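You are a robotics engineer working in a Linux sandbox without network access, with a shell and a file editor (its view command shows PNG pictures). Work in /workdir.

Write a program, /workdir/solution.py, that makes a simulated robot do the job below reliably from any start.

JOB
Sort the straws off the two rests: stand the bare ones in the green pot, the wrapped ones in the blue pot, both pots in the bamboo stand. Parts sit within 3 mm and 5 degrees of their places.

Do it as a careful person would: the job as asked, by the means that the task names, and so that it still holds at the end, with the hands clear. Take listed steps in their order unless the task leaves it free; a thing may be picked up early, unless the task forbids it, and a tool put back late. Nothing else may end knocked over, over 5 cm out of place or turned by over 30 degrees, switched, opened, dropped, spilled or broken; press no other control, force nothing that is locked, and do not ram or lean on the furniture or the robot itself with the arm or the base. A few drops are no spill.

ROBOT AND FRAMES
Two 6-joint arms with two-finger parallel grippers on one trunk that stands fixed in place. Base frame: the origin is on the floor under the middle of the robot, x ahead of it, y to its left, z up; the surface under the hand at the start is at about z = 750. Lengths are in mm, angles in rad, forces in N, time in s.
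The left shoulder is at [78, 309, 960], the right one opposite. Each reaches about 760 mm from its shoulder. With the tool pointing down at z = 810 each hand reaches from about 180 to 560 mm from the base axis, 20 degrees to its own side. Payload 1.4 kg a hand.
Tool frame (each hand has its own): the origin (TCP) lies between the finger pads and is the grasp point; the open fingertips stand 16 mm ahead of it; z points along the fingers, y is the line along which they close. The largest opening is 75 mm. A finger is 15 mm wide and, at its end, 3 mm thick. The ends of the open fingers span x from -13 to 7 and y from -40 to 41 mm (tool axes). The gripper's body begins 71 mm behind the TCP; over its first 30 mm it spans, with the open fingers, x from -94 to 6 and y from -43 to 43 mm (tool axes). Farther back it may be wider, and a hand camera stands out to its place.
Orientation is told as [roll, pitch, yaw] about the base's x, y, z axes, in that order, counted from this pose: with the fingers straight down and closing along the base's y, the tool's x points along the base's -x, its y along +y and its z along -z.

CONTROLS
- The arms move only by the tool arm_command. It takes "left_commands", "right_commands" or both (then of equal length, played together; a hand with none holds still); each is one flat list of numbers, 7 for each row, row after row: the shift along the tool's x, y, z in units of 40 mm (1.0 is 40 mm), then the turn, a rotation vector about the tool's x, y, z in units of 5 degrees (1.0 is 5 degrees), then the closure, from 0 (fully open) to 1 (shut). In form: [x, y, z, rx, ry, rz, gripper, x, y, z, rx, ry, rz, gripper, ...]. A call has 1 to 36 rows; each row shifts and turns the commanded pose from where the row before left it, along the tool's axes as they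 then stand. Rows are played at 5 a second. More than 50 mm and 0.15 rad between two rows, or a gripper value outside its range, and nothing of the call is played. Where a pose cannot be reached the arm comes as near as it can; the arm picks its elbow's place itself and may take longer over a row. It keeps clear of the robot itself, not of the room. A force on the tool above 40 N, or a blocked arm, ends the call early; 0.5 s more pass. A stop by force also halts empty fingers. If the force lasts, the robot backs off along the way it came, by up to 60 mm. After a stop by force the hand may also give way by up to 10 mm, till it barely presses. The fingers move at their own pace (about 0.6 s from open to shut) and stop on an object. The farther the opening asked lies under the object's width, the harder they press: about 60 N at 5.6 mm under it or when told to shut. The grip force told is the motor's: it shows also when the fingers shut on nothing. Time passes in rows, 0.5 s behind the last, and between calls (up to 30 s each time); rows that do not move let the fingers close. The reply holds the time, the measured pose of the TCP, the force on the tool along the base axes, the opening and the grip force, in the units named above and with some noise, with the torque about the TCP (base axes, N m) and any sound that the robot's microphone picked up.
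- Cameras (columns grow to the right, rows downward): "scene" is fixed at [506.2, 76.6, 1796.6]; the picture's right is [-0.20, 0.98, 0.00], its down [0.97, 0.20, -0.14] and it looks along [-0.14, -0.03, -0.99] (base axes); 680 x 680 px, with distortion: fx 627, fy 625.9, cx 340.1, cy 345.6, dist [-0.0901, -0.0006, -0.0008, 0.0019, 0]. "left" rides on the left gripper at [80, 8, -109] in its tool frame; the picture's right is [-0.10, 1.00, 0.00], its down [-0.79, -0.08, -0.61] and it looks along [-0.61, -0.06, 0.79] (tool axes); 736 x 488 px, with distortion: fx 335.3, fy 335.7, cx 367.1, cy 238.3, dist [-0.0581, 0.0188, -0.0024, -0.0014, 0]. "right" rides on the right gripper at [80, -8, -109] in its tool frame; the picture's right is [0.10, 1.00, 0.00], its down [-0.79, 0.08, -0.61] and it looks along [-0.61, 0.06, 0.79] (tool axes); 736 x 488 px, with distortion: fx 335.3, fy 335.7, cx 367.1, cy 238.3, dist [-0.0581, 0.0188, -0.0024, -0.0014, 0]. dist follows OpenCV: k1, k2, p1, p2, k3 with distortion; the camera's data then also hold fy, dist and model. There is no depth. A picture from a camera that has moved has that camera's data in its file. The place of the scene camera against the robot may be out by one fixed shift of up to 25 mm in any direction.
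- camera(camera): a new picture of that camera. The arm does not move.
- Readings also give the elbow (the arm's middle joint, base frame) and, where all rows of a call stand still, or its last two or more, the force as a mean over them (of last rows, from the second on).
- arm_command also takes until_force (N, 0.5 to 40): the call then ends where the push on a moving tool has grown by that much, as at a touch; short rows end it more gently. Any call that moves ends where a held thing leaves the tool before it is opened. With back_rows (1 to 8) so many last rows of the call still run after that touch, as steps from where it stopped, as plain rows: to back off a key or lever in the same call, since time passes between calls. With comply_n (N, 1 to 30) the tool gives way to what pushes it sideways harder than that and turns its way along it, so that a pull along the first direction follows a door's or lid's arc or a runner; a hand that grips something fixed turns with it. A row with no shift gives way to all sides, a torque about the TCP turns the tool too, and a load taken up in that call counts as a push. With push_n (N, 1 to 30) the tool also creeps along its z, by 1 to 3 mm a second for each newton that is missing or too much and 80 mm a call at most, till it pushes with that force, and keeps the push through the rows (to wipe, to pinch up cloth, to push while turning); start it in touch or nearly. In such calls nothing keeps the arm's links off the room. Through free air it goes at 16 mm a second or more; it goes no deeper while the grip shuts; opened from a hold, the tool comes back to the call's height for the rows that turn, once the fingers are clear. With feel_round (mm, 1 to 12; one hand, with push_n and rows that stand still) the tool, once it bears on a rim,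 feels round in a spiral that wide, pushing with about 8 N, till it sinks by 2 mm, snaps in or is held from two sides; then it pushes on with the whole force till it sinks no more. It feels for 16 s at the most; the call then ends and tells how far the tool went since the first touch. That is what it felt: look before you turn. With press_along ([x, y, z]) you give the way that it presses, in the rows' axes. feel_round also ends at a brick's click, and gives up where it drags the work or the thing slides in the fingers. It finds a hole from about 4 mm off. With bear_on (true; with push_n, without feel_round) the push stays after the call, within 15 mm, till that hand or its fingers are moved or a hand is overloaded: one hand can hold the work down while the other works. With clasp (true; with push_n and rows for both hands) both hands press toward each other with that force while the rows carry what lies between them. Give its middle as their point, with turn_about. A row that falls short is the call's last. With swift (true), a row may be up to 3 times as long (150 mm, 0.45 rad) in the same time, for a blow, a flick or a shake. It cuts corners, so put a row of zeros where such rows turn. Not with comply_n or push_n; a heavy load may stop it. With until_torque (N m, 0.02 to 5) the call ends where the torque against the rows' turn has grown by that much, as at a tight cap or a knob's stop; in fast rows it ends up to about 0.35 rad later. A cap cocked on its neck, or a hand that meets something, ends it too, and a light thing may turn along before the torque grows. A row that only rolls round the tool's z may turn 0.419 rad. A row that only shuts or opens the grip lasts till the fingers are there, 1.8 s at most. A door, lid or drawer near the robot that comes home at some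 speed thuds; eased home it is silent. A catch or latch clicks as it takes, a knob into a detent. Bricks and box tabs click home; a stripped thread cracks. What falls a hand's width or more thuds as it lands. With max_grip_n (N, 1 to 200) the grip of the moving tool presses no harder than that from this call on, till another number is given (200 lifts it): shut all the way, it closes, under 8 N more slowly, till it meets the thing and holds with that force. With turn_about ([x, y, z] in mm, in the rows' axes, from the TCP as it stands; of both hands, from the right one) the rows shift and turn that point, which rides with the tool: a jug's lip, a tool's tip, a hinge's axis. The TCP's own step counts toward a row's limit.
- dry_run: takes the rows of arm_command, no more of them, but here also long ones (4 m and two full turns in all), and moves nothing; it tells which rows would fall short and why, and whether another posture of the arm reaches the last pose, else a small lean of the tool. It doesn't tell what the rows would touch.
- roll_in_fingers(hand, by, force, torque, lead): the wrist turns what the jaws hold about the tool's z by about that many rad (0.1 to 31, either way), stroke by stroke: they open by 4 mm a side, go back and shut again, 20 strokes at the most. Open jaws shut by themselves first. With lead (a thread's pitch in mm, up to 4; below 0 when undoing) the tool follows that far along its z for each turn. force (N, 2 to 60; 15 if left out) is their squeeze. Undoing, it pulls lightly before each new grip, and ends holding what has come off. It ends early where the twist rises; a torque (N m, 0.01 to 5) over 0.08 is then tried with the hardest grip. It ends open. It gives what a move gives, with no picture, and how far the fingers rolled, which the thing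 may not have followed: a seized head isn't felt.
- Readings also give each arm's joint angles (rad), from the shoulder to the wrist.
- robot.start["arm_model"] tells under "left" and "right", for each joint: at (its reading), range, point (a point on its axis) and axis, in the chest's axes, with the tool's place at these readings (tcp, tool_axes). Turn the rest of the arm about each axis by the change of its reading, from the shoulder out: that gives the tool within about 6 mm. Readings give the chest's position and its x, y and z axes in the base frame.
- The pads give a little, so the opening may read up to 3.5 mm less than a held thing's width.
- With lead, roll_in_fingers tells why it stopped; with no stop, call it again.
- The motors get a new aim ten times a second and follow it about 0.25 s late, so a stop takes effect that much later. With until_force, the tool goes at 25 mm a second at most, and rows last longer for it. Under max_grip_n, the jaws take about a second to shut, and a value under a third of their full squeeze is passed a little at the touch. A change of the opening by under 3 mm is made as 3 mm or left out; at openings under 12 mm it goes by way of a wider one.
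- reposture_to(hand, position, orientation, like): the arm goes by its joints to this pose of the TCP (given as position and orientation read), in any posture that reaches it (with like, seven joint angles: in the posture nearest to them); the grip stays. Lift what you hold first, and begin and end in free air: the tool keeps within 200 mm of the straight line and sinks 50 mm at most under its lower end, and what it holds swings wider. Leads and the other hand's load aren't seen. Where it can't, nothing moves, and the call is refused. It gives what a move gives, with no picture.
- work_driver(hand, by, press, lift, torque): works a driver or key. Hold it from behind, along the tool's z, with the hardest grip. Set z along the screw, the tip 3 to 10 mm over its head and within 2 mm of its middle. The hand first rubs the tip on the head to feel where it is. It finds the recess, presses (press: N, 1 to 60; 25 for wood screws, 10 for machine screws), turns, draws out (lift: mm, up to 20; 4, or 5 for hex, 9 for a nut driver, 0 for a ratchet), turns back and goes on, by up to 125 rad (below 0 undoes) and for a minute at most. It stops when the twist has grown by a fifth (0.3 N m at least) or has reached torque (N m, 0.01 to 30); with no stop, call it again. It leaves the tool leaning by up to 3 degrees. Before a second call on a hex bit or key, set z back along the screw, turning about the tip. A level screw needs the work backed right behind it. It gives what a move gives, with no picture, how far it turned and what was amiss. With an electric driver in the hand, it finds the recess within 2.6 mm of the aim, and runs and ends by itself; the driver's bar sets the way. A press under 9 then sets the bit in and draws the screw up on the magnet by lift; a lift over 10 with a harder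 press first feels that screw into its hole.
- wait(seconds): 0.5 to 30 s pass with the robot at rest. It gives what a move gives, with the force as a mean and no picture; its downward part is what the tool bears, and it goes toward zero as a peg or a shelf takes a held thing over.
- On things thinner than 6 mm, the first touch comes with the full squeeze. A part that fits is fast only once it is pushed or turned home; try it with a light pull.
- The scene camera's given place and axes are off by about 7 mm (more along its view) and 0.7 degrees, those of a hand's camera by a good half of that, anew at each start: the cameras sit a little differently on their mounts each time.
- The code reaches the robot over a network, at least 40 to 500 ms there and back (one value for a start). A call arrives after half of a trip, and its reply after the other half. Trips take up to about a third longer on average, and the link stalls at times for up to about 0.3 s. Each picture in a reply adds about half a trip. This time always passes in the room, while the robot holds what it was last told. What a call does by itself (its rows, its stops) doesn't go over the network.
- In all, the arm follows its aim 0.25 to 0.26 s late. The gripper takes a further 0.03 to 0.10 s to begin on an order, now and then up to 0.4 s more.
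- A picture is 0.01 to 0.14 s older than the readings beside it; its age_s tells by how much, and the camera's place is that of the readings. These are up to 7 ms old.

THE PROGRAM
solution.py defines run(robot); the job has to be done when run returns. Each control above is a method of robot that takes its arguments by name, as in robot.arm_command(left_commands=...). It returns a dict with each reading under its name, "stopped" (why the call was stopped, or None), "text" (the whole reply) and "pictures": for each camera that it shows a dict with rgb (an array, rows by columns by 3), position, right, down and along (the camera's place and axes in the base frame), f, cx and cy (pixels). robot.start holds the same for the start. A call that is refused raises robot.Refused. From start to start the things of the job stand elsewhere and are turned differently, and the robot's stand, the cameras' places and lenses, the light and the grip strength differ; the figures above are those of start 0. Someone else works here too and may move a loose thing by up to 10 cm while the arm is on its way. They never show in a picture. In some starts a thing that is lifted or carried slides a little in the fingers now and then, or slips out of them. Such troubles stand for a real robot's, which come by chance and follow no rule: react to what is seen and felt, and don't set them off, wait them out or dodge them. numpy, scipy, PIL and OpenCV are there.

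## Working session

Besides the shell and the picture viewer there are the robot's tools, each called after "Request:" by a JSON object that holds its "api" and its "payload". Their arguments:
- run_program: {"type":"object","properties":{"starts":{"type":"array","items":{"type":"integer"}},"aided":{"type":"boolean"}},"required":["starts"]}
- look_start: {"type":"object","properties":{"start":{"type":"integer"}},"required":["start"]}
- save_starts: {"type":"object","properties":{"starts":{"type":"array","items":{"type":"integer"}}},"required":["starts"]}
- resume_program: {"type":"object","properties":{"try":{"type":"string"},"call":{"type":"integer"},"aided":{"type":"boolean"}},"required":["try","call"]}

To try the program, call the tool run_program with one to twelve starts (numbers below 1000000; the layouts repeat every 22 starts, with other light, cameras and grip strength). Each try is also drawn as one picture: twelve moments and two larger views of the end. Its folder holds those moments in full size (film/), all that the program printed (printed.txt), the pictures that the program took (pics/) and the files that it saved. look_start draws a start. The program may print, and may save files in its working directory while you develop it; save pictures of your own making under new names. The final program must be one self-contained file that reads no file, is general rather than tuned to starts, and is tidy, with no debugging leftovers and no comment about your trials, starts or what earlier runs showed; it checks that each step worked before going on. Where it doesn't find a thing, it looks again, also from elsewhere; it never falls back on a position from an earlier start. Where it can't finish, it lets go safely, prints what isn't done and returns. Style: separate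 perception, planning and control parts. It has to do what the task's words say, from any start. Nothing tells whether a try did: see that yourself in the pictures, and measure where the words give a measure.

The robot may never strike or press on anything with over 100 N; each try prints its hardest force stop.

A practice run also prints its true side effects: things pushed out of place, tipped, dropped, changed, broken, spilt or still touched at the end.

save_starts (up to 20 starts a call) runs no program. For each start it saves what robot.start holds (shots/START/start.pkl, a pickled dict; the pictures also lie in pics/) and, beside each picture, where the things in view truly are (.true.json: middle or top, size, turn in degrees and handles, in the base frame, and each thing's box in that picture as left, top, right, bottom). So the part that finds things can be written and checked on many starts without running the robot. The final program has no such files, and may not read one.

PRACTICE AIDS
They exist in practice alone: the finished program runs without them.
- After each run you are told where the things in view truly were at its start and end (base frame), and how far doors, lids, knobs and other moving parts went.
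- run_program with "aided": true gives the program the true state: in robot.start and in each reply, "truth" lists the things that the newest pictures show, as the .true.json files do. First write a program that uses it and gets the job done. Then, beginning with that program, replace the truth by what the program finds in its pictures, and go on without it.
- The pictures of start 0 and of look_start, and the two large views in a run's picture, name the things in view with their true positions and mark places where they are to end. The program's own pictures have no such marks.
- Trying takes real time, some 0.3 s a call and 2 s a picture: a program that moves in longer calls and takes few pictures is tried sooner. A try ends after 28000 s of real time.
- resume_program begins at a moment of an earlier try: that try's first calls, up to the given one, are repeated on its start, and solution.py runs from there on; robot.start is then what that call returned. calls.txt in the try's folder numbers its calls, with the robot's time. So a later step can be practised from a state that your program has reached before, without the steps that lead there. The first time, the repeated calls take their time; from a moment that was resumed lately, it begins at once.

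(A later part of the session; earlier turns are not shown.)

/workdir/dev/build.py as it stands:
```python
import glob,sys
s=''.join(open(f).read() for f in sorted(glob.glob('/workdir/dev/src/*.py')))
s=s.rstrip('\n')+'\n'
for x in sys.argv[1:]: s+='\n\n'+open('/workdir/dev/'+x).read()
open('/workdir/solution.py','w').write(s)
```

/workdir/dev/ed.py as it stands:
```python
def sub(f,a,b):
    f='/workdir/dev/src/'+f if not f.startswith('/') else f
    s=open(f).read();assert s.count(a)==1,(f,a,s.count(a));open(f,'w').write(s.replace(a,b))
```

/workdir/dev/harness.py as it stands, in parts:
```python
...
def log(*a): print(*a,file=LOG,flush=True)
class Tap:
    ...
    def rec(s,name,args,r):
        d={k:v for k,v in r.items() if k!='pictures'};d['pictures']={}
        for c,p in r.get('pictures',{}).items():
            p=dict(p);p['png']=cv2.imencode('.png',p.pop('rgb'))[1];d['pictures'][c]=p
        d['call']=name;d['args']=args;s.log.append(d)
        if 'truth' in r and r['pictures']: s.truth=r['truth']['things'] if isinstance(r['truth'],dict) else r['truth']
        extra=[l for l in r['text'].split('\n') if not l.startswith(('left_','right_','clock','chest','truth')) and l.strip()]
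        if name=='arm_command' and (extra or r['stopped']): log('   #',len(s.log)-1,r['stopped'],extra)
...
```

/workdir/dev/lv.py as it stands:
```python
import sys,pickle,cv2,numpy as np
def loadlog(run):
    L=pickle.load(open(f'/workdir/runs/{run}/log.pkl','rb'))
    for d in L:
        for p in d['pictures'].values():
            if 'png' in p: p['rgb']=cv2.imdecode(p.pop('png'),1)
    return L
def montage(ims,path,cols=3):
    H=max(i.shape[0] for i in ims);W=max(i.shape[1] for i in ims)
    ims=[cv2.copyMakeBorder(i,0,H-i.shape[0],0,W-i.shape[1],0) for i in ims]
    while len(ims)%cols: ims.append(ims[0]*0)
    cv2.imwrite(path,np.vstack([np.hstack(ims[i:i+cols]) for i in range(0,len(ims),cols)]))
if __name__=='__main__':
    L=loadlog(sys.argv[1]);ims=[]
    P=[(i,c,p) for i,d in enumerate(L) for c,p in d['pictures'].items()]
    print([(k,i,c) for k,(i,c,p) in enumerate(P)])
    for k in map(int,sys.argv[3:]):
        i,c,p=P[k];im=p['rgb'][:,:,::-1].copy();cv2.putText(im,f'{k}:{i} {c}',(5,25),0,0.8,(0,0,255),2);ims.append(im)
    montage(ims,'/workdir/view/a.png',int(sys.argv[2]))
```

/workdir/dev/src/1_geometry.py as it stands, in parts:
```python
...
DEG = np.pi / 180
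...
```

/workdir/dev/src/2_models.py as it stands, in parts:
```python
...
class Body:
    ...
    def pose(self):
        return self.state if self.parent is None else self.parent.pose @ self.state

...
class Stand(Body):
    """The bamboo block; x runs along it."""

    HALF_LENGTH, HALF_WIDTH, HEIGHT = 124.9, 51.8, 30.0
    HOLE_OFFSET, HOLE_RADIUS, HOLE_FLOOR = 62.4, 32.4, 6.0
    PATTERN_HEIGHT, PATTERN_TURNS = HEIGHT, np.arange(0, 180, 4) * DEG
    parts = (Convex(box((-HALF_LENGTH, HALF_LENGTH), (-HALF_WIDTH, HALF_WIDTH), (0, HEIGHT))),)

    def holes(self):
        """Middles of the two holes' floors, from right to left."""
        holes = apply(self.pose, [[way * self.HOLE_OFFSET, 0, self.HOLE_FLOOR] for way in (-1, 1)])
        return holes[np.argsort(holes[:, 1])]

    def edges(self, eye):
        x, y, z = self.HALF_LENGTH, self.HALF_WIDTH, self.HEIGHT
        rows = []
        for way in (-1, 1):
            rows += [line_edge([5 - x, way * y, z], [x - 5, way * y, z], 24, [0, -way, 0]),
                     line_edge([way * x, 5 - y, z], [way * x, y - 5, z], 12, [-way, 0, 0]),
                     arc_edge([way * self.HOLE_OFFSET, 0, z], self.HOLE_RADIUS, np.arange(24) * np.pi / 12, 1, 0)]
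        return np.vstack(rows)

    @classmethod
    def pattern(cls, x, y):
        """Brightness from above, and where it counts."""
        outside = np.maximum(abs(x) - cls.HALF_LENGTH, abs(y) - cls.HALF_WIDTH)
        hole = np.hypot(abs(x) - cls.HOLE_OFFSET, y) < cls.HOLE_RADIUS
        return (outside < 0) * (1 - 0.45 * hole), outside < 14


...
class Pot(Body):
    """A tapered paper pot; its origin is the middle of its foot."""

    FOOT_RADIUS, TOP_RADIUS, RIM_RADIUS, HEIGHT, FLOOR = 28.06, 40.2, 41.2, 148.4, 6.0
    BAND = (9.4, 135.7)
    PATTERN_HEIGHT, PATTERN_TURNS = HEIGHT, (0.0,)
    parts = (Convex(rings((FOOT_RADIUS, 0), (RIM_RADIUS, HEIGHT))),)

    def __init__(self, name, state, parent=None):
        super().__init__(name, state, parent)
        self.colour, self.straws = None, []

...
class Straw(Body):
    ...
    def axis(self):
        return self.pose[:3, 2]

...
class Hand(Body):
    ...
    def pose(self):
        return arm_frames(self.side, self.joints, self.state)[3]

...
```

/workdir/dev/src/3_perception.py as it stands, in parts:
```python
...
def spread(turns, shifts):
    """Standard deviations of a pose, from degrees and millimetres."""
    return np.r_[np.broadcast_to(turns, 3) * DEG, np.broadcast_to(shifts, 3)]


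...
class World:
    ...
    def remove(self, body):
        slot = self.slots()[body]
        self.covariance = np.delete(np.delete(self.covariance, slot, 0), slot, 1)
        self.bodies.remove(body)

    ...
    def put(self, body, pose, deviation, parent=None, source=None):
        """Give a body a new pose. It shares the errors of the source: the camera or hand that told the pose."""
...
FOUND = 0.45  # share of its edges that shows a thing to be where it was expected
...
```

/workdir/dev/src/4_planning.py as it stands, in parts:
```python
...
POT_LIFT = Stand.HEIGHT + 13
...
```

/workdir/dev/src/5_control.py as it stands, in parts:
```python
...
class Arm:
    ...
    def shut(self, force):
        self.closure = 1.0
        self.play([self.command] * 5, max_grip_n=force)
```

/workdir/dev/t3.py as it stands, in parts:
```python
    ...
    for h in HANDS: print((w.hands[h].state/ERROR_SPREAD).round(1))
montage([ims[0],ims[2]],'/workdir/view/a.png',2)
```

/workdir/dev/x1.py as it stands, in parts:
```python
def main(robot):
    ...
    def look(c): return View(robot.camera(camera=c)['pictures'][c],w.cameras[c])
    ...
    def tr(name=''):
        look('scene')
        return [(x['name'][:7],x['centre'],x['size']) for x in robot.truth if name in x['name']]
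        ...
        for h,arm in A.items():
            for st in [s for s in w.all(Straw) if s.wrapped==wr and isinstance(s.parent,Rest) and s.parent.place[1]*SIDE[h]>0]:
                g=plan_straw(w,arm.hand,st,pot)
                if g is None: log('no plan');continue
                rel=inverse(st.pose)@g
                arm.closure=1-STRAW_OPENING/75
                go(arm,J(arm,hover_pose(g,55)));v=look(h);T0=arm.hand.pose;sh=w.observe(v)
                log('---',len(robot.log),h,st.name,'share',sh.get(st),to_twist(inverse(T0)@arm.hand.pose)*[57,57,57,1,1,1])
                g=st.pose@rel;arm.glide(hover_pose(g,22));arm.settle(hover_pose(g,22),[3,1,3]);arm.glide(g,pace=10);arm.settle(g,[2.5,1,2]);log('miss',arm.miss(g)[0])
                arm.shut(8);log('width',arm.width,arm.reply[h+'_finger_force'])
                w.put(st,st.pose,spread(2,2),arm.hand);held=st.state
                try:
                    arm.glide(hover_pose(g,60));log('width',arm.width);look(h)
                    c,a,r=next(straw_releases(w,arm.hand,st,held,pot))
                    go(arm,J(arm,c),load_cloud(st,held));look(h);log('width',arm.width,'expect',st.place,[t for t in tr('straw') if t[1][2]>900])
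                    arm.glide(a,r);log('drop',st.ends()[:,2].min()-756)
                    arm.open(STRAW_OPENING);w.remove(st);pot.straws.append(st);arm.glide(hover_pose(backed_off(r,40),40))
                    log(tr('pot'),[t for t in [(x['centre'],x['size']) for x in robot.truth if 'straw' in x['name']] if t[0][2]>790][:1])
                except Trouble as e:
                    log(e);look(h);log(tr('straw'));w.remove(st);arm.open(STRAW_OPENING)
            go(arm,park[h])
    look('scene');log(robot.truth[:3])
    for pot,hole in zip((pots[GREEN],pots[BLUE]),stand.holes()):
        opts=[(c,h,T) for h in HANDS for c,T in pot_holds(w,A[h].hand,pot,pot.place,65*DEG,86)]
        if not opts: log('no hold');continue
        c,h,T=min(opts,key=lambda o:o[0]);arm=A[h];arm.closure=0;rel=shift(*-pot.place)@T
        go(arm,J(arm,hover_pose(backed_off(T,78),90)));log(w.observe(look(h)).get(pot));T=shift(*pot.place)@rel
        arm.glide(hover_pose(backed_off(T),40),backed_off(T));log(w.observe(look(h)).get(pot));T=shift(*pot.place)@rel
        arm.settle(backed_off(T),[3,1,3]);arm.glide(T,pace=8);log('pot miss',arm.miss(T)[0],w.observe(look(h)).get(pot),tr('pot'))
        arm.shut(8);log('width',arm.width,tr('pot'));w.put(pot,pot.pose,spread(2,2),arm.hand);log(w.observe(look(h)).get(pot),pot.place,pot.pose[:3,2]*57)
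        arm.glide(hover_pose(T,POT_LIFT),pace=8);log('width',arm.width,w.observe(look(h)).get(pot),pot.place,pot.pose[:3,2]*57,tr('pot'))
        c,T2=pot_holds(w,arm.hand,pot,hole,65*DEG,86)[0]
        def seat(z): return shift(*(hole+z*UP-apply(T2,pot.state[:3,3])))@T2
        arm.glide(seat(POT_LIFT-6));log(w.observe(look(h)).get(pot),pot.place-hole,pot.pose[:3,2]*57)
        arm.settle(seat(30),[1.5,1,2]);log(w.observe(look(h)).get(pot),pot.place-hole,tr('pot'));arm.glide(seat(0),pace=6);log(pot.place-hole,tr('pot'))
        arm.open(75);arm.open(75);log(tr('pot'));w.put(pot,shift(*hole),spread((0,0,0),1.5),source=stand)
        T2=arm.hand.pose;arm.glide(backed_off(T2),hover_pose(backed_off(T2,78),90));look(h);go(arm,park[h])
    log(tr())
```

```bash
cd /workdir; cut -c1-330 runs/006_start15/dev.txt | awk 'NR<42 || NR>88'
```

```text
   # 1 None ["left joints allow a turn about the tool's z of: [2.094, -2.269]"]
   # 3 None ["left joints allow a turn about the tool's z of: [2.094, -2.094]"]
   # 5 None ["left joints allow a turn about the tool's z of: [2.094, -2.094]"]
left dict_values([np.float64(1.0)])
   # 7 None ["right joints allow a turn about the tool's z of: [2.269, -2.094]"]
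   # 9 None ["right joints allow a turn about the tool's z of: [2.094, -2.094]"]
   # 11 None ["right joints allow a turn about the tool's z of: [2.094, -2.094]"]
right dict_values([np.float64(1.0)])
12
   # 14 None ["left joints allow a turn about the tool's z of: [2.094, -2.094]"]
left [ 0.4  2.4 -1.5 -1.2 -0.6 -0.5] [1. 1. 1. 1. 1. 1. 1. 1. 1.]
   # 16 None ["left joints allow a turn about the tool's z of: [2.094, -2.094]"]
left [-0.6  0.4  0.3  0.3  0.6  3.7] [1. 1. 1. 1.]
   # 18 None ["left joints allow a turn about the tool's z of: [2.094, -2.094]"]
left [0.  0.5 0.1 0.5 0.  1.7] [1.  0.8 1.  1.  0.7 0.9 0.9 0.5]
   # 20 None ["left joints allow a turn about the tool's z of: [2.094, -2.094]"]
left [-0.2 -0.4 -0.1 -0.1  0.8  1.3] [1.  1.  0.7 1.  1.  1.  1.  0.8 0.6 0.6 0.7 0.5]
   # 22 None ["left joints allow a turn about the tool's z of: [2.094, -2.094]"]
   # 23 None ["right joints allow a turn about the tool's z of: [2.094, -2.094]"]
right [ 1.2  0.2 -1.   0.4 -3.4 -1.4] [1.  0.9 1.  1.  1.  1.  1.  1.  1.  1. ]
   # 25 None ["right joints allow a turn about the tool's z of: [2.094, -2.094]"]
right [ 0.9  0.4 -0.1  2.1 -0.8  1.8] [1. 1. 1. 1.]
   # 27 None ["right joints allow a turn about the tool's z of: [2.094, -2.094]"]
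right [ 0.   0.2 -0.2  0.6  0.8  0.9] [1.  1.  1.  1.  0.9 0.6 0.9 0.9 0.3 0. ]
   # 29 None ["right joints allow a turn about the tool's z of: [2.094, -2.094]"]
right [-0.1 -0.4  0.  -0.5 -0.5 -2.1] [0.9 0.8 1.  1.  1.  0.9 0.6 1.  0.8 0.6 0.8 1. ]
   # 31 None ["right joints allow a turn about the tool's z of: [2.094, -2.094]"]
   # 32 None ["left joints allow a turn about the tool's z of: [2.269, -1.745]"]
--- 34 left bare straw share 1.0 [ 0.2  0.   0.1  0.3 -0.9  0.2]
   # 34 None ["left joints allow a turn about the tool's z of: [2.269, -1.745]"]
   # 35 None ["left joints allow a turn about the tool's z of: [2.269, -1.745]"]
miss [1.1 0.4 0.6]
   # 36 None ["left joints allow a turn about the tool's z of: [2.269, -1.745]"]
width 6.3 11.2
   # 37 None ["left joints allow a turn about the tool's z of: [2.269, -1.745]"]
width 6.3
   # 39 None ["left joints allow a turn about the tool's z of: [1.92, -1.92]"]
width 6.3 expect [ 661.4  -83.  1023.8] [('bare st', [661.0, -78.0, 1018.0], [7.0, 7.0, 200.0])]
   # 42 None ["left joints allow a turn about the tool's z of: [1.92, -1.92]"]
drop 28.75307139922006
   # 43 None ["left joints allow a turn about the tool's z of: [1.92, -1.92]"]
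   # 85 None ["left joints allow a turn about the tool's z of: [1.92, -1.92]"]
width 6.3 expect [ 662.   -78.9 1067.3] [('bare st', [661.0, -73.0, 1068.0], [7.0, 7.0, 200.0])]
   # 88 None ["left joints allow a turn about the tool's z of: [1.92, -1.92]"]
drop 70.5722643753071
   # 89 None ["left joints allow a turn about the tool's z of: [1.92, -1.92]"]
   # 90 None ["left joints allow a turn about the tool's z of: [1.92, -1.92]"]
[('green p', [647.0, -70.0, 824.0], [82.0, 82.0, 148.0]), ('blue pa', [670.0, 71.0, 824.0], [82.0, 82.0, 148.0])] [([659.0, -83.0, 849.0], [7.0, 7.0, 200.0])]
   # 92 None ["left joints allow a turn about the tool's z of: [2.094, -2.094]"]
   # 93 None ["right joints allow a turn about the tool's z of: [2.094, -1.92]"]
--- 95 right bare straw share 1.0 [-0.1 -0.2  0.1 -1.1  0.5  1.2]
   # 95 None ["right joints allow a turn about the tool's z of: [2.094, -1.92]"]
   # 96 None ["right joints allow a turn about the tool's z of: [2.094, -1.92]"]
   # 97 None ["right joints allow a turn about the tool's z of: [2.094, -1.92]"]
miss [-0.4 -0.3  1. ]
   # 98 None ["right joints allow a turn about the tool's z of: [2.094, -1.92]"]
width 6.3 11.5
   # 99 None ["right joints allow a turn about the tool's z of: [2.094, -1.92]"]
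width 6.3
   # 101 None ["right joints allow a turn about the tool's z of: [1.92, -2.094]"]
width 6.3 expect [ 647.2  -75.8 1067.2] [('bare st', [646.0, -76.0, 1059.0], [7.0, 7.0, 200.0])]
   # 104 None ["right joints allow a turn about the tool's z of: [1.92, -2.094]"]
drop 71.13825616704798
   # 105 None ["right joints allow a turn about the tool's z of: [1.92, -2.094]"]
   # 106 None ["right joints allow a turn about the tool's z of: [1.92, -2.094]"]
[('green p', [647.0, -70.0, 824.0], [82.0, 82.0, 148.0]), ('blue pa', [670.0, 71.0, 824.0], [82.0, 82.0, 148.0])] [([661.0, -83.0, 850.0], [7.0, 7.0, 200.0])]
   # 108 None ["right joints allow a turn about the tool's z of: [2.094, -2.094]"]
--- 110 right bare straw share 1.0 [ 0.1 -0.1 -0.  -0.6 -0.3 -0.4]
   # 110 None ["right joints allow a turn about the tool's z of: [1.92, -2.094]"]
   # 111 None ["right joints allow a turn about the tool's z of: [1.92, -2.094]"]
miss [ 0.3  0.1 -0.6]
   # 112 None ["right joints allow a turn about the tool's z of: [1.92, -2.094]"]
width 6.3 11.2
   # 113 None ["right joints allow a turn about the tool's z of: [2.094, -2.094]"]
width 6.3
   # 115 None ["right joints allow a turn about the tool's z of: [1.92, -2.094]"]
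width 6.3 expect [ 646.9  -73.8 1066. ] [('bare st', [645.0, -73.0, 1070.0], [7.0, 7.0, 200.0])]
   # 118 None ["right joints allow a turn about the tool's z of: [1.92, -2.094]"]
drop 71.85442910809309
   # 119 None ["right joints allow a turn about the tool's z of: [1.92, -2.094]"]
   # 120 None ["right joints allow a turn about the tool's z of: [1.92, -2.094]"]
[('green p', [647.0, -70.0, 824.0], [82.0, 82.0, 148.0]), ('blue pa', [670.0, 71.0, 824.0], [82.0, 82.0, 148.0])] [([662.0, -82.0, 850.0], [7.0, 7.0, 200.0])]
   # 122 None ["right joints allow a turn about the tool's z of: [1.92, -2.269]"]
--- 124 right bare straw share 1.0 [-0.   0.1  0.1  0.  -0.6  0.3]
   # 124 None ["right joints allow a turn about the tool's z of: [1.92, -2.269]"]
   # 125 None ["right joints allow a turn about the tool's z of: [1.92, -2.269]"]
miss [ 0.2  0.6 -0.6]
   # 126 None ["right joints allow a turn about the tool's z of: [1.92, -2.269]"]
width 6.3 11.1
   # 127 None ["right joints allow a turn about the tool's z of: [1.92, -2.269]"]
width 6.3
   # 129 None ["right joints allow a turn about the tool's z of: [1.92, -2.094]"]
width 6.3 expect [ 645.8  -71.6 1066.7] [('bare st', [644.0, -70.0, 1059.0], [7.0, 7.0, 200.0])]
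   # 132 None ["right joints allow a turn about the tool's z of: [1.92, -1.92]"]
drop 72.33341460645465
   # 133 None ["right joints allow a turn about the tool's z of: [1.92, -1.92]"]
   # 134 None ["right joints allow a turn about the tool's z of: [1.92, -1.92]"]
[('green p', [647.0, -70.0, 824.0], [82.0, 82.0, 148.0]), ('blue pa', [670.0, 71.0, 824.0], [82.0, 82.0, 148.0])] [([662.0, -84.0, 850.0], [7.0, 7.0, 200.0])]
   # 136 None ["right joints allow a turn about the tool's z of: [2.094, -2.094]"]
   # 137 None ["left joints allow a turn about the tool's z of: [2.269, -1.92]"]
--- 139 left wrapped straw share None [ 0.   0.1  0.1  0.9 -0.5  0.1]
   # 139 None ["left joints allow a turn about the tool's z of: [2.269, -1.92]"]
   # 140 None ["left joints allow a turn about the tool's z of: [2.269, -1.92]"]
miss [ 1.3 -0.   1.1]
   # 141 None ["left joints allow a turn about the tool's z of: [2.269, -1.92]"]
width 6.3 41.1
   # 142 None ["left joints allow a turn about the tool's z of: [2.269, -1.92]"]
width 6.3
   # 144 None ["left joints allow a turn about the tool's z of: [1.92, -1.92]"]
width 6.3 expect [ 689.7   60.9 1033.9] [('sleeved', [690.0, 67.0, 1032.0], [8.0, 8.0, 220.0])]
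   # 147 None ["left joints allow a turn about the tool's z of: [1.92, -1.92]"]
drop 8.293665905781495
   # 148 None ["left joints allow a turn about the tool's z of: [1.92, -1.92]"]
   # 149 None ["left joints allow a turn about the tool's z of: [1.92, -1.92]"]
[('green p', [647.0, -70.0, 824.0], [82.0, 82.0, 148.0]), ('blue pa', [670.0, 71.0, 824.0], [82.0, 82.0, 148.0])] [([662.0, -84.0, 850.0], [7.0, 7.0, 200.0])]
   # 151 None ["left joints allow a turn about the tool's z of: [2.094, -2.094]"]
--- 153 left wrapped straw share None [-0.1  0.2  0.  -0.1 -0.4  0.3]
   # 153 None ["left joints allow a turn about the tool's z of: [2.094, -2.094]"]
   # 154 None ["left joints allow a turn about the tool's z of: [2.094, -2.094]"]
miss [0.6 0.2 1. ]
   # 155 None ["left joints allow a turn about the tool's z of: [2.094, -2.094]"]
width 6.6 26.2
   # 156 None ["left joints allow a turn about the tool's z of: [2.094, -2.094]"]
width 6.6
   # 158 None ["left joints allow a turn about the tool's z of: [1.92, -1.92]"]
width 6.6 expect [ 688.5   63.3 1095.1] [('sleeved', [689.0, 69.0, 1101.0], [8.0, 8.0, 220.0])]
   # 161 None ["left joints allow a turn about the tool's z of: [1.92, -1.92]"]
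drop 55.522478829063175
   # 162 None ["left joints allow a turn about the tool's z of: [1.92, -1.92]"]
   # 163 None ["left joints allow a turn about the tool's z of: [1.92, -1.92]"]
[('green p', [647.0, -70.0, 824.0], [82.0, 82.0, 148.0]), ('blue pa', [670.0, 71.0, 824.0], [82.0, 82.0, 148.0])] [([662.0, -84.0, 850.0], [7.0, 7.0, 200.0])]
   # 165 None ["left joints allow a turn about the tool's z of: [2.094, -2.094]"]
   # 166 None ["right joints allow a turn about the tool's z of: [2.269, -1.92]"]
--- 168 right wrapped straw share None [-0.1  0.1 -0.   1.1  0.3  0.1]
   # 168 None ["right joints allow a turn about the tool's z of: [2.269, -1.92]"]
   # 169 None ["right joints allow a turn about the tool's z of: [2.269, -1.92]"]
miss [ 0.3 -0.1 -0.4]
   # 170 None ["right joints allow a turn about the tool's z of: [2.269, -1.92]"]
width 6.3 40.3
   # 171 None ["right joints allow a turn about the tool's z of: [2.269, -1.92]"]
width 6.3
   # 173 None ["right joints allow a turn about the tool's z of: [1.92, -1.92]"]
width 6.3 expect [ 673.4   66.4 1101.2] [('sleeved', [674.0, 68.0, 1110.0], [8.0, 8.0, 220.0])]
   # 176 None ["right joints allow a turn about the tool's z of: [1.92, -1.92]"]
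drop 49.30067365506761
   # 177 None ["right joints allow a turn about the tool's z of: [1.92, -1.92]"]
   # 178 None ["right joints allow a turn about the tool's z of: [1.92, -1.92]"]
[('green p', [647.0, -70.0, 824.0], [82.0, 82.0, 148.0]), ('blue pa', [670.0, 71.0, 824.0], [82.0, 82.0, 148.0])] [([662.0, -84.0, 850.0], [7.0, 7.0, 200.0])]
   # 180 None ["right joints allow a turn about the tool's z of: [2.094, -2.094]"]
--- 182 right wrapped straw share None [ 0.1  0.  -0.1  0.1  1.2  0.1]
   # 182 None ["right joints allow a turn about the tool's z of: [2.094, -2.094]"]
   # 183 None ["right joints allow a turn about the tool's z of: [2.094, -2.094]"]
miss [ 0.5 -0.1  0.8]
   # 184 None ["right joints allow a turn about the tool's z of: [2.094, -2.094]"]
width 6.6 25.4
   # 185 None ["right joints allow a turn about the tool's z of: [2.094, -2.094]"]
width 6.6
   # 187 None ["right joints allow a turn about the tool's z of: [1.92, -1.92]"]
width 6.6 expect [ 673.    67.  1101.5] [('sleeved', [678.0, 71.0, 1106.0], [8.0, 8.0, 220.0])]
   # 190 None ["right joints allow a turn about the tool's z of: [1.92, -1.92]"]
drop 48.329720577567855
   # 191 None ["right joints allow a turn about the tool's z of: [1.92, -1.92]"]
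   # 192 None ["right joints allow a turn about the tool's z of: [1.92, -1.92]"]
[('green p', [647.0, -70.0, 824.0], [82.0, 82.0, 148.0]), ('blue pa', [670.0, 71.0, 824.0], [82.0, 82.0, 148.0])] [([662.0, -84.0, 850.0], [7.0, 7.0, 200.0])]
   # 194 None ["right joints allow a turn about the tool's z of: [1.92, -2.269]"]
--- 196 right wrapped straw share None [ 0.   0.2  0.1  0.2 -1.9  0.4]
   # 196 None ["right joints allow a turn about the tool's z of: [1.92, -2.269]"]
   # 197 None ["right joints allow a turn about the tool's z of: [1.92, -2.269]"]
miss [-0.3  0.4  0.7]
   # 198 None ["right joints allow a turn about the tool's z of: [1.92, -2.269]"]
width 6.3 38.9
   # 199 None ["right joints allow a turn about the tool's z of: [1.92, -2.269]"]
width 6.3
   # 201 None ["right joints allow a turn about the tool's z of: [1.92, -1.92]"]
width 6.3 expect [ 672.4   68.8 1101.2] [('sleeved', [672.0, 73.0, 1112.0], [8.0, 8.0, 220.0])]
   # 204 None ["right joints allow a turn about the tool's z of: [1.92, -1.92]"]
drop 51.84376223210086
   # 205 None ["right joints allow a turn about the tool's z of: [1.92, -1.92]"]
   # 206 None ["right joints allow a turn about the tool's z of: [1.92, -1.92]"]
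[('green p', [647.0, -70.0, 824.0], [82.0, 82.0, 148.0]), ('blue pa', [670.0, 71.0, 824.0], [82.0, 82.0, 148.0])] [([662.0, -84.0, 850.0], [7.0, 7.0, 200.0])]
   # 208 None ["right joints allow a turn about the tool's z of: [2.094, -2.094]"]
[{'name': 'green paper pot', 'centre': [647.0, -70.0, 824.0], 'size': [82.0, 82.0, 148.0], 'yaw': -51.0, 'tilt': 0, 'foot_top_z': [750.0, 898.0]}, {'name': 'bare straw', 'centre': [662.0, -84.0, 850.0], 'size': [7.0, 7.0, 200.0], 'yaw': -130.0, 'tilt': 162, 'foot_top_z': [754.0, 947.0]}, {'name': 'bare straw', 'centre': [649.0, 
   # 210 None ["right joints allow a turn about the tool's z of: [2.269, -1.745]"]
1.0
   # 212 None ["right joints allow a turn about the tool's z of: [2.269, -1.745]"]
1.0
   # 214 None ["right joints allow a turn about the tool's z of: [2.269, -1.745]"]
   # 215 None ["right joints allow a turn about the tool's z of: [2.269, -1.745]"]
pot miss [ 3.1 -1.  -0.4] 0.84375 [('green p', [649.0, -68.0, 824.0], [82.0, 82.0, 148.0]), ('blue pa', [670.0, 71.0, 824.0], [82.0, 82.0, 148.0])]
   # 218 None ["right joints allow a turn about the tool's z of: [2.269, -1.745]"]
width 61.2 [('green p', [649.0, -68.0, 824.0], [82.0, 82.0, 148.0]), ('blue pa', [670.0, 71.0, 824.0], [82.0, 82.0, 148.0])]
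0.5416666666666666 [653.1 -75.8 749.1] [ 0.6 -0.3 57. ]
   # 221 None ["right joints allow a turn about the tool's z of: [2.269, -1.745]"]
width 60.2 0.5217391304347826 [646.5 -80.  781.4] [ 2.5  0.6 56.9] [('green p', [646.0, -70.0, 856.0], [82.0, 82.0, 148.0]), ('blue pa', [670.0, 71.0, 824.0], [82.0, 82.0, 148.0])]
   # 224 None ["right joints allow a turn about the tool's z of: [1.92, -2.094]"]
0.5652173913043478 [ 0.3 -2.6 37.8] [ 1.8  0.6 57. ]
   # 226 None ["right joints allow a turn about the tool's z of: [1.92, -2.094]"]
   # 227 None ["right joints allow a turn about the tool's z of: [1.92, -2.094]"]
0.5652173913043478 [-0.   1.3 31.4] [('green p', [444.0, -87.0, 862.0], [82.0, 82.0, 148.0]), ('blue pa', [670.0, 71.0, 824.0], [82.0, 82.0, 148.0])]
   # 230 None ["right joints allow a turn about the tool's z of: [1.92, -2.094]"]
[2.5 1.2 2.3] [('green p', [444.0, -87.0, 833.0], [82.0, 82.0, 148.0]), ('blue pa', [670.0, 71.0, 824.0], [82.0, 82.0, 148.0])]
   # 232 None ["right joints allow a turn about the tool's z of: [1.92, -2.094]"]
   # 233 None ["right joints allow a turn about the tool's z of: [1.92, -2.094]"]
[('green p', [444.0, -89.0, 833.0], [82.0, 82.0, 148.0]), ('blue pa', [670.0, 71.0, 824.0], [82.0, 82.0, 148.0])]
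   # 235 None ["right joints allow a turn about the tool's z of: [2.094, -2.094]"]
   # 237 None ["right joints allow a turn about the tool's z of: [2.094, -2.094]"]
   # 238 None ["left joints allow a turn about the tool's z of: [1.92, -2.094]"]
1.0
   # 240 None ["left joints allow a turn about the tool's z of: [1.92, -2.094]"]
1.0
   # 242 None ["left joints allow a turn about the tool's z of: [1.92, -2.094]"]
   # 243 None ["left joints allow a turn about the tool's z of: [1.92, -2.094]"]
pot miss [ 2.4 -0.6  0.1] 0.5652173913043478 [('green p', [443.0, -93.0, 832.0], [82.0, 82.0, 148.0]), ('blue pa', [671.0, 70.0, 824.0], [82.0, 82.0, 148.0])]
   # 246 None ["left joints allow a turn about the tool's z of: [1.92, -2.094]"]
width 63.3 [('green p', [443.0, -93.0, 832.0], [82.0, 82.0, 148.0]), ('blue pa', [671.0, 70.0, 824.0], [82.0, 82.0, 148.0])]
0.15 [671.6  66.5 750. ] [-0.  -0.1 57. ]
   # 249 None ["left joints allow a turn about the tool's z of: [1.92, -2.094]"]
width 63.3 0.08333333333333333 [667.4  68.1 786.8] [ 1.3 -0.7 57. ] [('green p', [443.0, -93.0, 832.0], [82.0, 82.0, 148.0]), ('blue pa', [669.0, 71.0, 858.0], [82.0, 82.0, 148.0])]
   # 252 None ["left joints allow a turn about the tool's z of: [2.094, -2.094]"]
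0.47368421052631576 [ 1.8  6.4 34.9] [ 0.8 -0.9 57. ]
   # 254 None ["left joints allow a turn about the tool's z of: [2.094, -2.094]"]
0.5789473684210527 [ 0.9 -0.9 32.6] [('green p', [443.0, -93.0, 832.0], [82.0, 82.0, 148.0]), ('blue pa', [444.0, 29.0, 863.0], [82.0, 82.0, 148.0])]
   # 257 None ["left joints allow a turn about the tool's z of: [2.094, -2.094]"]
[ 0.4 -1.5  2. ] [('green p', [443.0, -93.0, 832.0], [82.0, 82.0, 148.0]), ('blue pa', [443.0, 28.0, 832.0], [82.0, 82.0, 148.0])]
   # 259 None ["left joints allow a turn about the tool's z of: [2.094, -2.094]"]
   # 260 None ["left joints allow a turn about the tool's z of: [2.094, -2.094]"]
[('green p', [443.0, -93.0, 832.0], [82.0, 82.0, 148.0]), ('blue pa', [443.0, 30.0, 833.0], [82.0, 82.0, 148.0])]
   # 262 None ["left joints allow a turn about the tool's z of: [2.094, -2.094]"]
   # 264 None ["left joints allow a turn about the tool's z of: [2.094, -2.094]"]
[('green p', [443.0, -93.0, 832.0], [82.0, 82.0, 148.0]), ('bare st', [448.0, -112.0, 858.0], [7.0, 7.0, 200.0]), ('bare st', [434.0, -113.0, 858.0], [7.0, 7.0, 200.0]), ('bare st', [443.0, -108.0, 859.0], [7.0, 7.0, 200.0]), ('bare st', [441.0, -115.0, 859.0], [7.0, 7.0, 200.0]), ('bare st', [462.0, -108.0, 860.0], [7.0, 7.0, 2
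```

View /workdir/runs/006_start15/film.png

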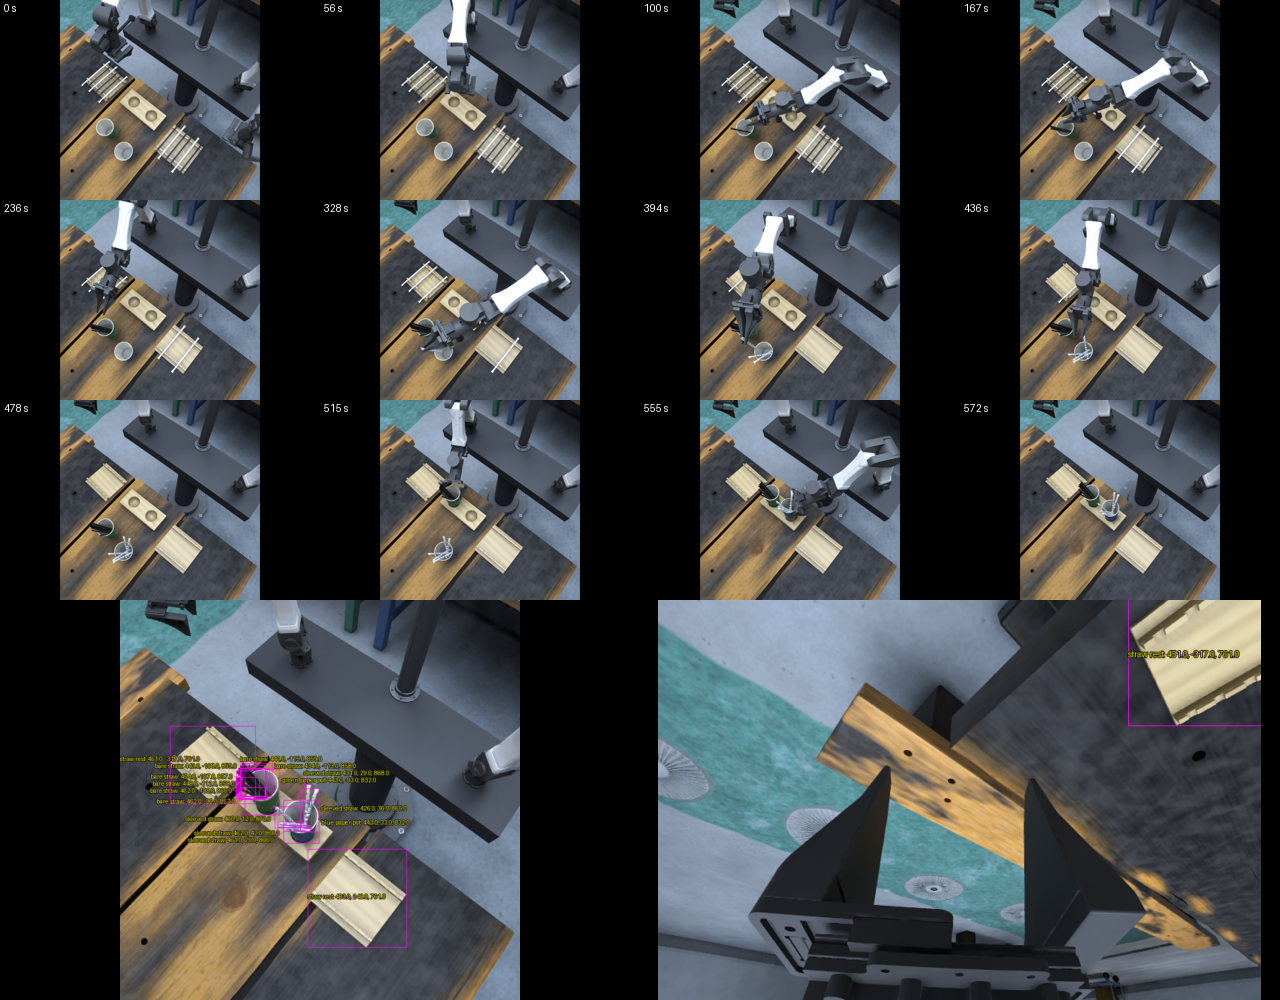

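```bash
cd /workdir/dev; sed -i "s/not l.startswith(('left_','right_','clock','chest','truth'))/not l.startswith(('left_','right_','clock','chest','truth','left joints','right joints'))/" harness.py
cat > v.py <<'E'
from lib import *
run=sys.argv[1];L=loadlog(run);ims=[];sc=float(sys.argv[3])
for i in map(int,sys.argv[4:]):
    while not L[i]['pictures']: i+=1
    for c,p in L[i]['pictures'].items():
        im=p['rgb'][:,:,::-1].copy();cv2.putText(im,f'{i} {c}',(5,25),0,0.8,(0,0,255),2);ims.append(cv2.resize(im,None,fx=sc,fy=sc,interpolation=cv2.INTER_AREA))
montage(ims,'/workdir/view/a.png',int(sys.argv[2]))
E
python v.py 006_start15 3 .8 211 213 216 220 222 228 139 143 145; python - <<'E'
from lib import *
L=loadlog('006_start15')
for i in list(range(139,150))+list(range(215,236)):
    d=L[i]
    if d['call']=='arm_command':
        h='left' if 'left_commands' in d['args'] else 'right';print(i,d['clock'],len(d['args'][h+'_commands'])//7,d[h+'_grip_width'],d[h+'_finger_force'],d[h+'_force'])
E
```

```text
139 313.5 5 27.3 0.0 [0.6, 0.3, 1.0]
140 315.2 5 27.3 0.1 [-3.2, 0.6, 1.4]
141 318.5 5 6.3 41.1 [5.8, -0.5, 1.3]
142 320.4 6 6.3 41.3 [1.8, -0.4, -0.8]
144 326.8 25 6.3 41.3 [-5.7, 2.1, -1.3]
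147 331.5 15 6.3 41.6 [0.6, -0.1, 1.6]
148 332.9 2 27.3 0.0 [0.5, 0.0, 2.1]
149 334.9 6 27.3 0.1 [3.2, -1.6, -1.7]
215 492.8 10 74.9 0.2 [-3.6, -1.6, 1.1]
218 496.7 5 61.2 10.7 [-1.0, -0.3, 1.6]
221 500.1 8 60.2 6.9 [-0.4, 0.4, -2.4]
224 505.1 15 60.2 7.4 [1.9, 1.0, -1.0]
226 507.1 3 60.2 7.2 [-0.3, -0.9, 1.0]
227 508.4 3 60.2 7.3 [-0.4, -0.9, 1.3]
230 511.9 8 60.2 6.7 [1.1, 1.7, 0.4]
232 513.7 2 74.9 0.1 [-0.2, 0.8, -0.6]
233 514.9 2 74.9 0.0 [-0.3, 0.5, -0.9]
235 519.0 14 74.9 0.0 [2.4, 0.8, -2.7]
```

View /workdir/view/a.png

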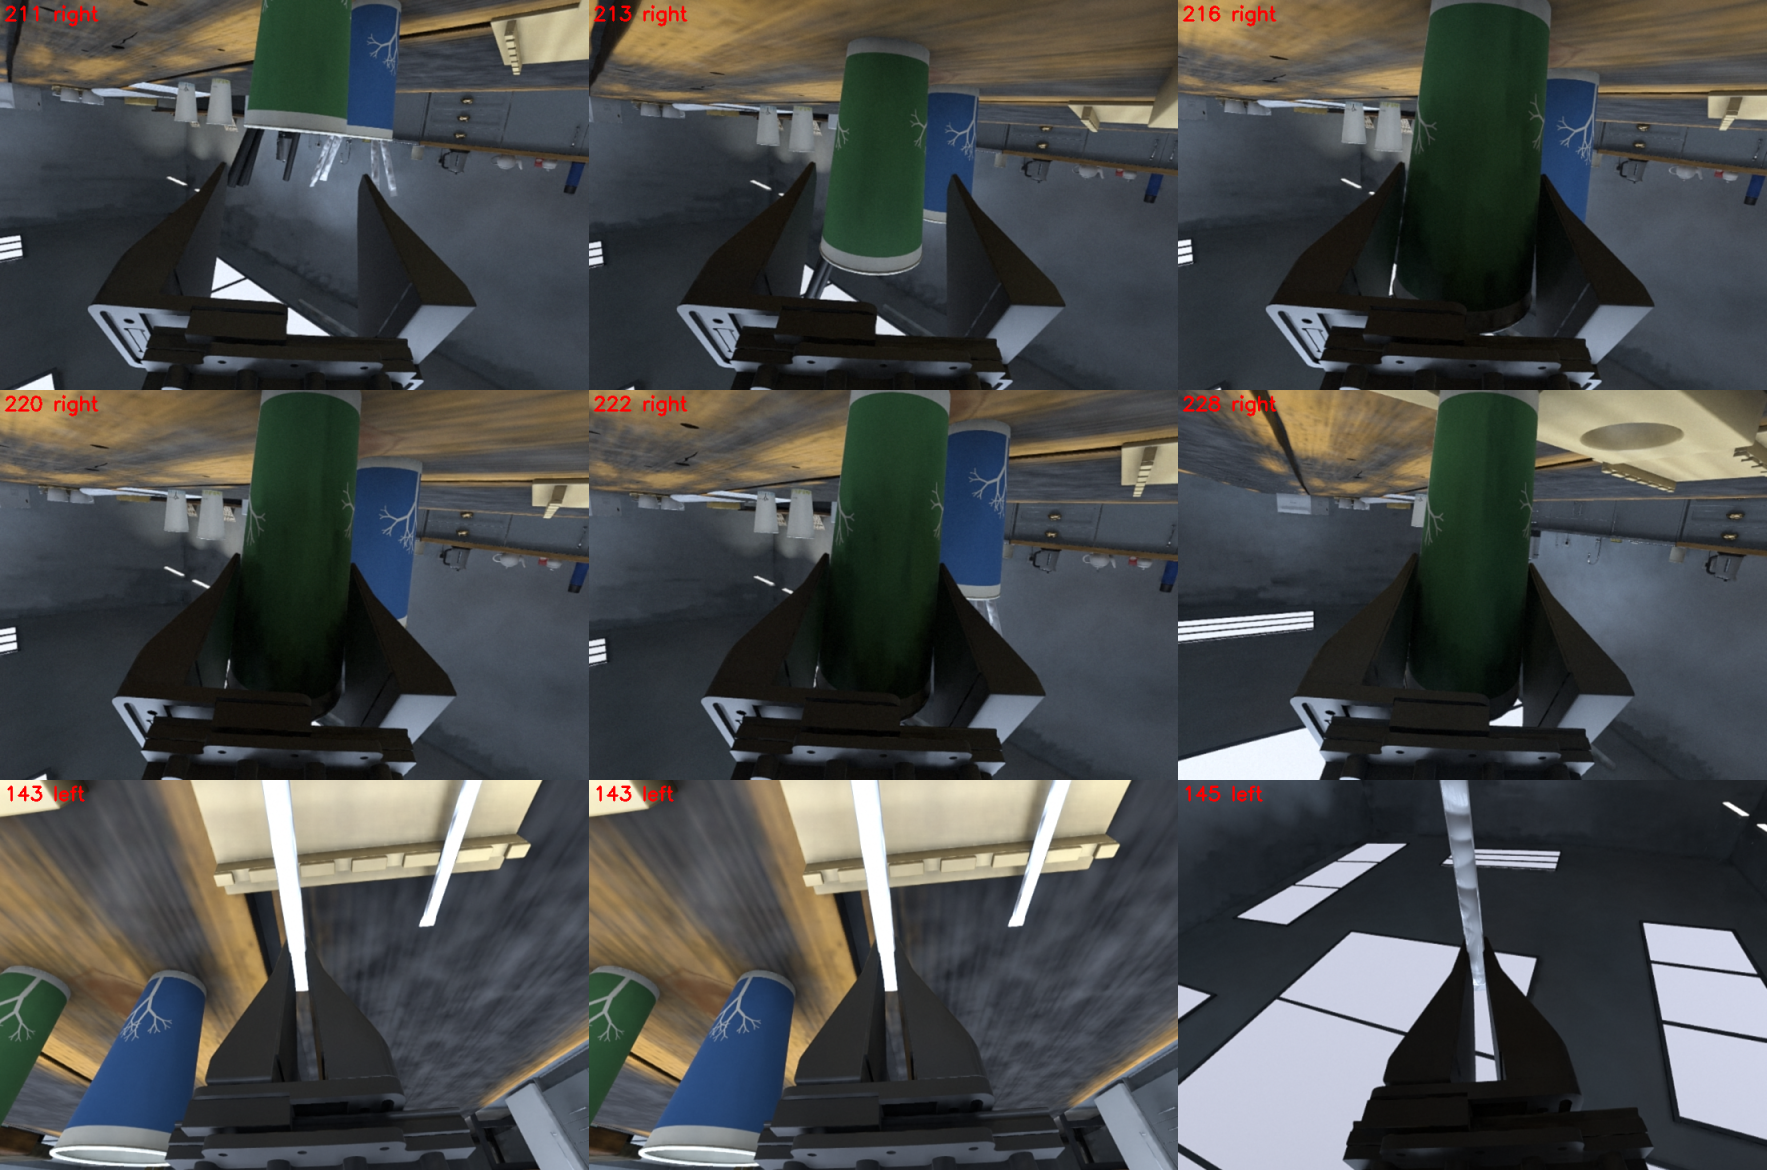

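```bash
cd /workdir/dev; python - <<'E'
from ed import sub
sub('2_models.py','HOLE_OFFSET, HOLE_RADIUS, HOLE_FLOOR = 62.4, 32.4, 6.0','HOLE_OFFSET, HOLE_RADIUS, HOLE_FLOOR = 62.4, 32.4, 8.0')
sub('2_models.py','148.4, 6.0','148.4, 4.0')
sub('/workdir/dev/x1.py',"arm.shut(8);log('width',arm.width,arm.reply","arm.shut(6);log('width',arm.width,arm.reply")
sub('/workdir/dev/x1.py',"arm.shut(8);log('width',arm.width,tr('pot'));w.put(pot,pot.pose,spread(2,2),arm.hand)","arm.shut(4);log('width',arm.width,tr('pot'));w.put(pot,pot.pose,spread(.1,.1),arm.hand);pot.colour=None")
sub('/workdir/dev/x1.py',"seat(POT_LIFT-6)","seat(POT_LIFT-8)")
sub('/workdir/dev/x1.py',"log(e);look(h);","log('TROUBLE',len(robot.log),e);look(h);")
sub('/workdir/dev/x1.py',"""                g=st.pose@rel;""","""                if sh.get(st,1)<FOUND or sh.get(st.parent,1)<FOUND: log('TROUBLE missing',tr());w.remove(st);continue
                g=st.pose@rel;""")
sub('/workdir/dev/x1.py',"""[t for t in tr('straw') if t[1][2]>900])""","""[t for t in tr('straw') if t[1][2]>900],[x['tilt'] for x in robot.truth if x['centre'][2]>900],np.arccos(min(1,abs(st.axis[2])))/DEG)""")
E
python build.py x1.py harness.py
```

```text
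(no output)
```

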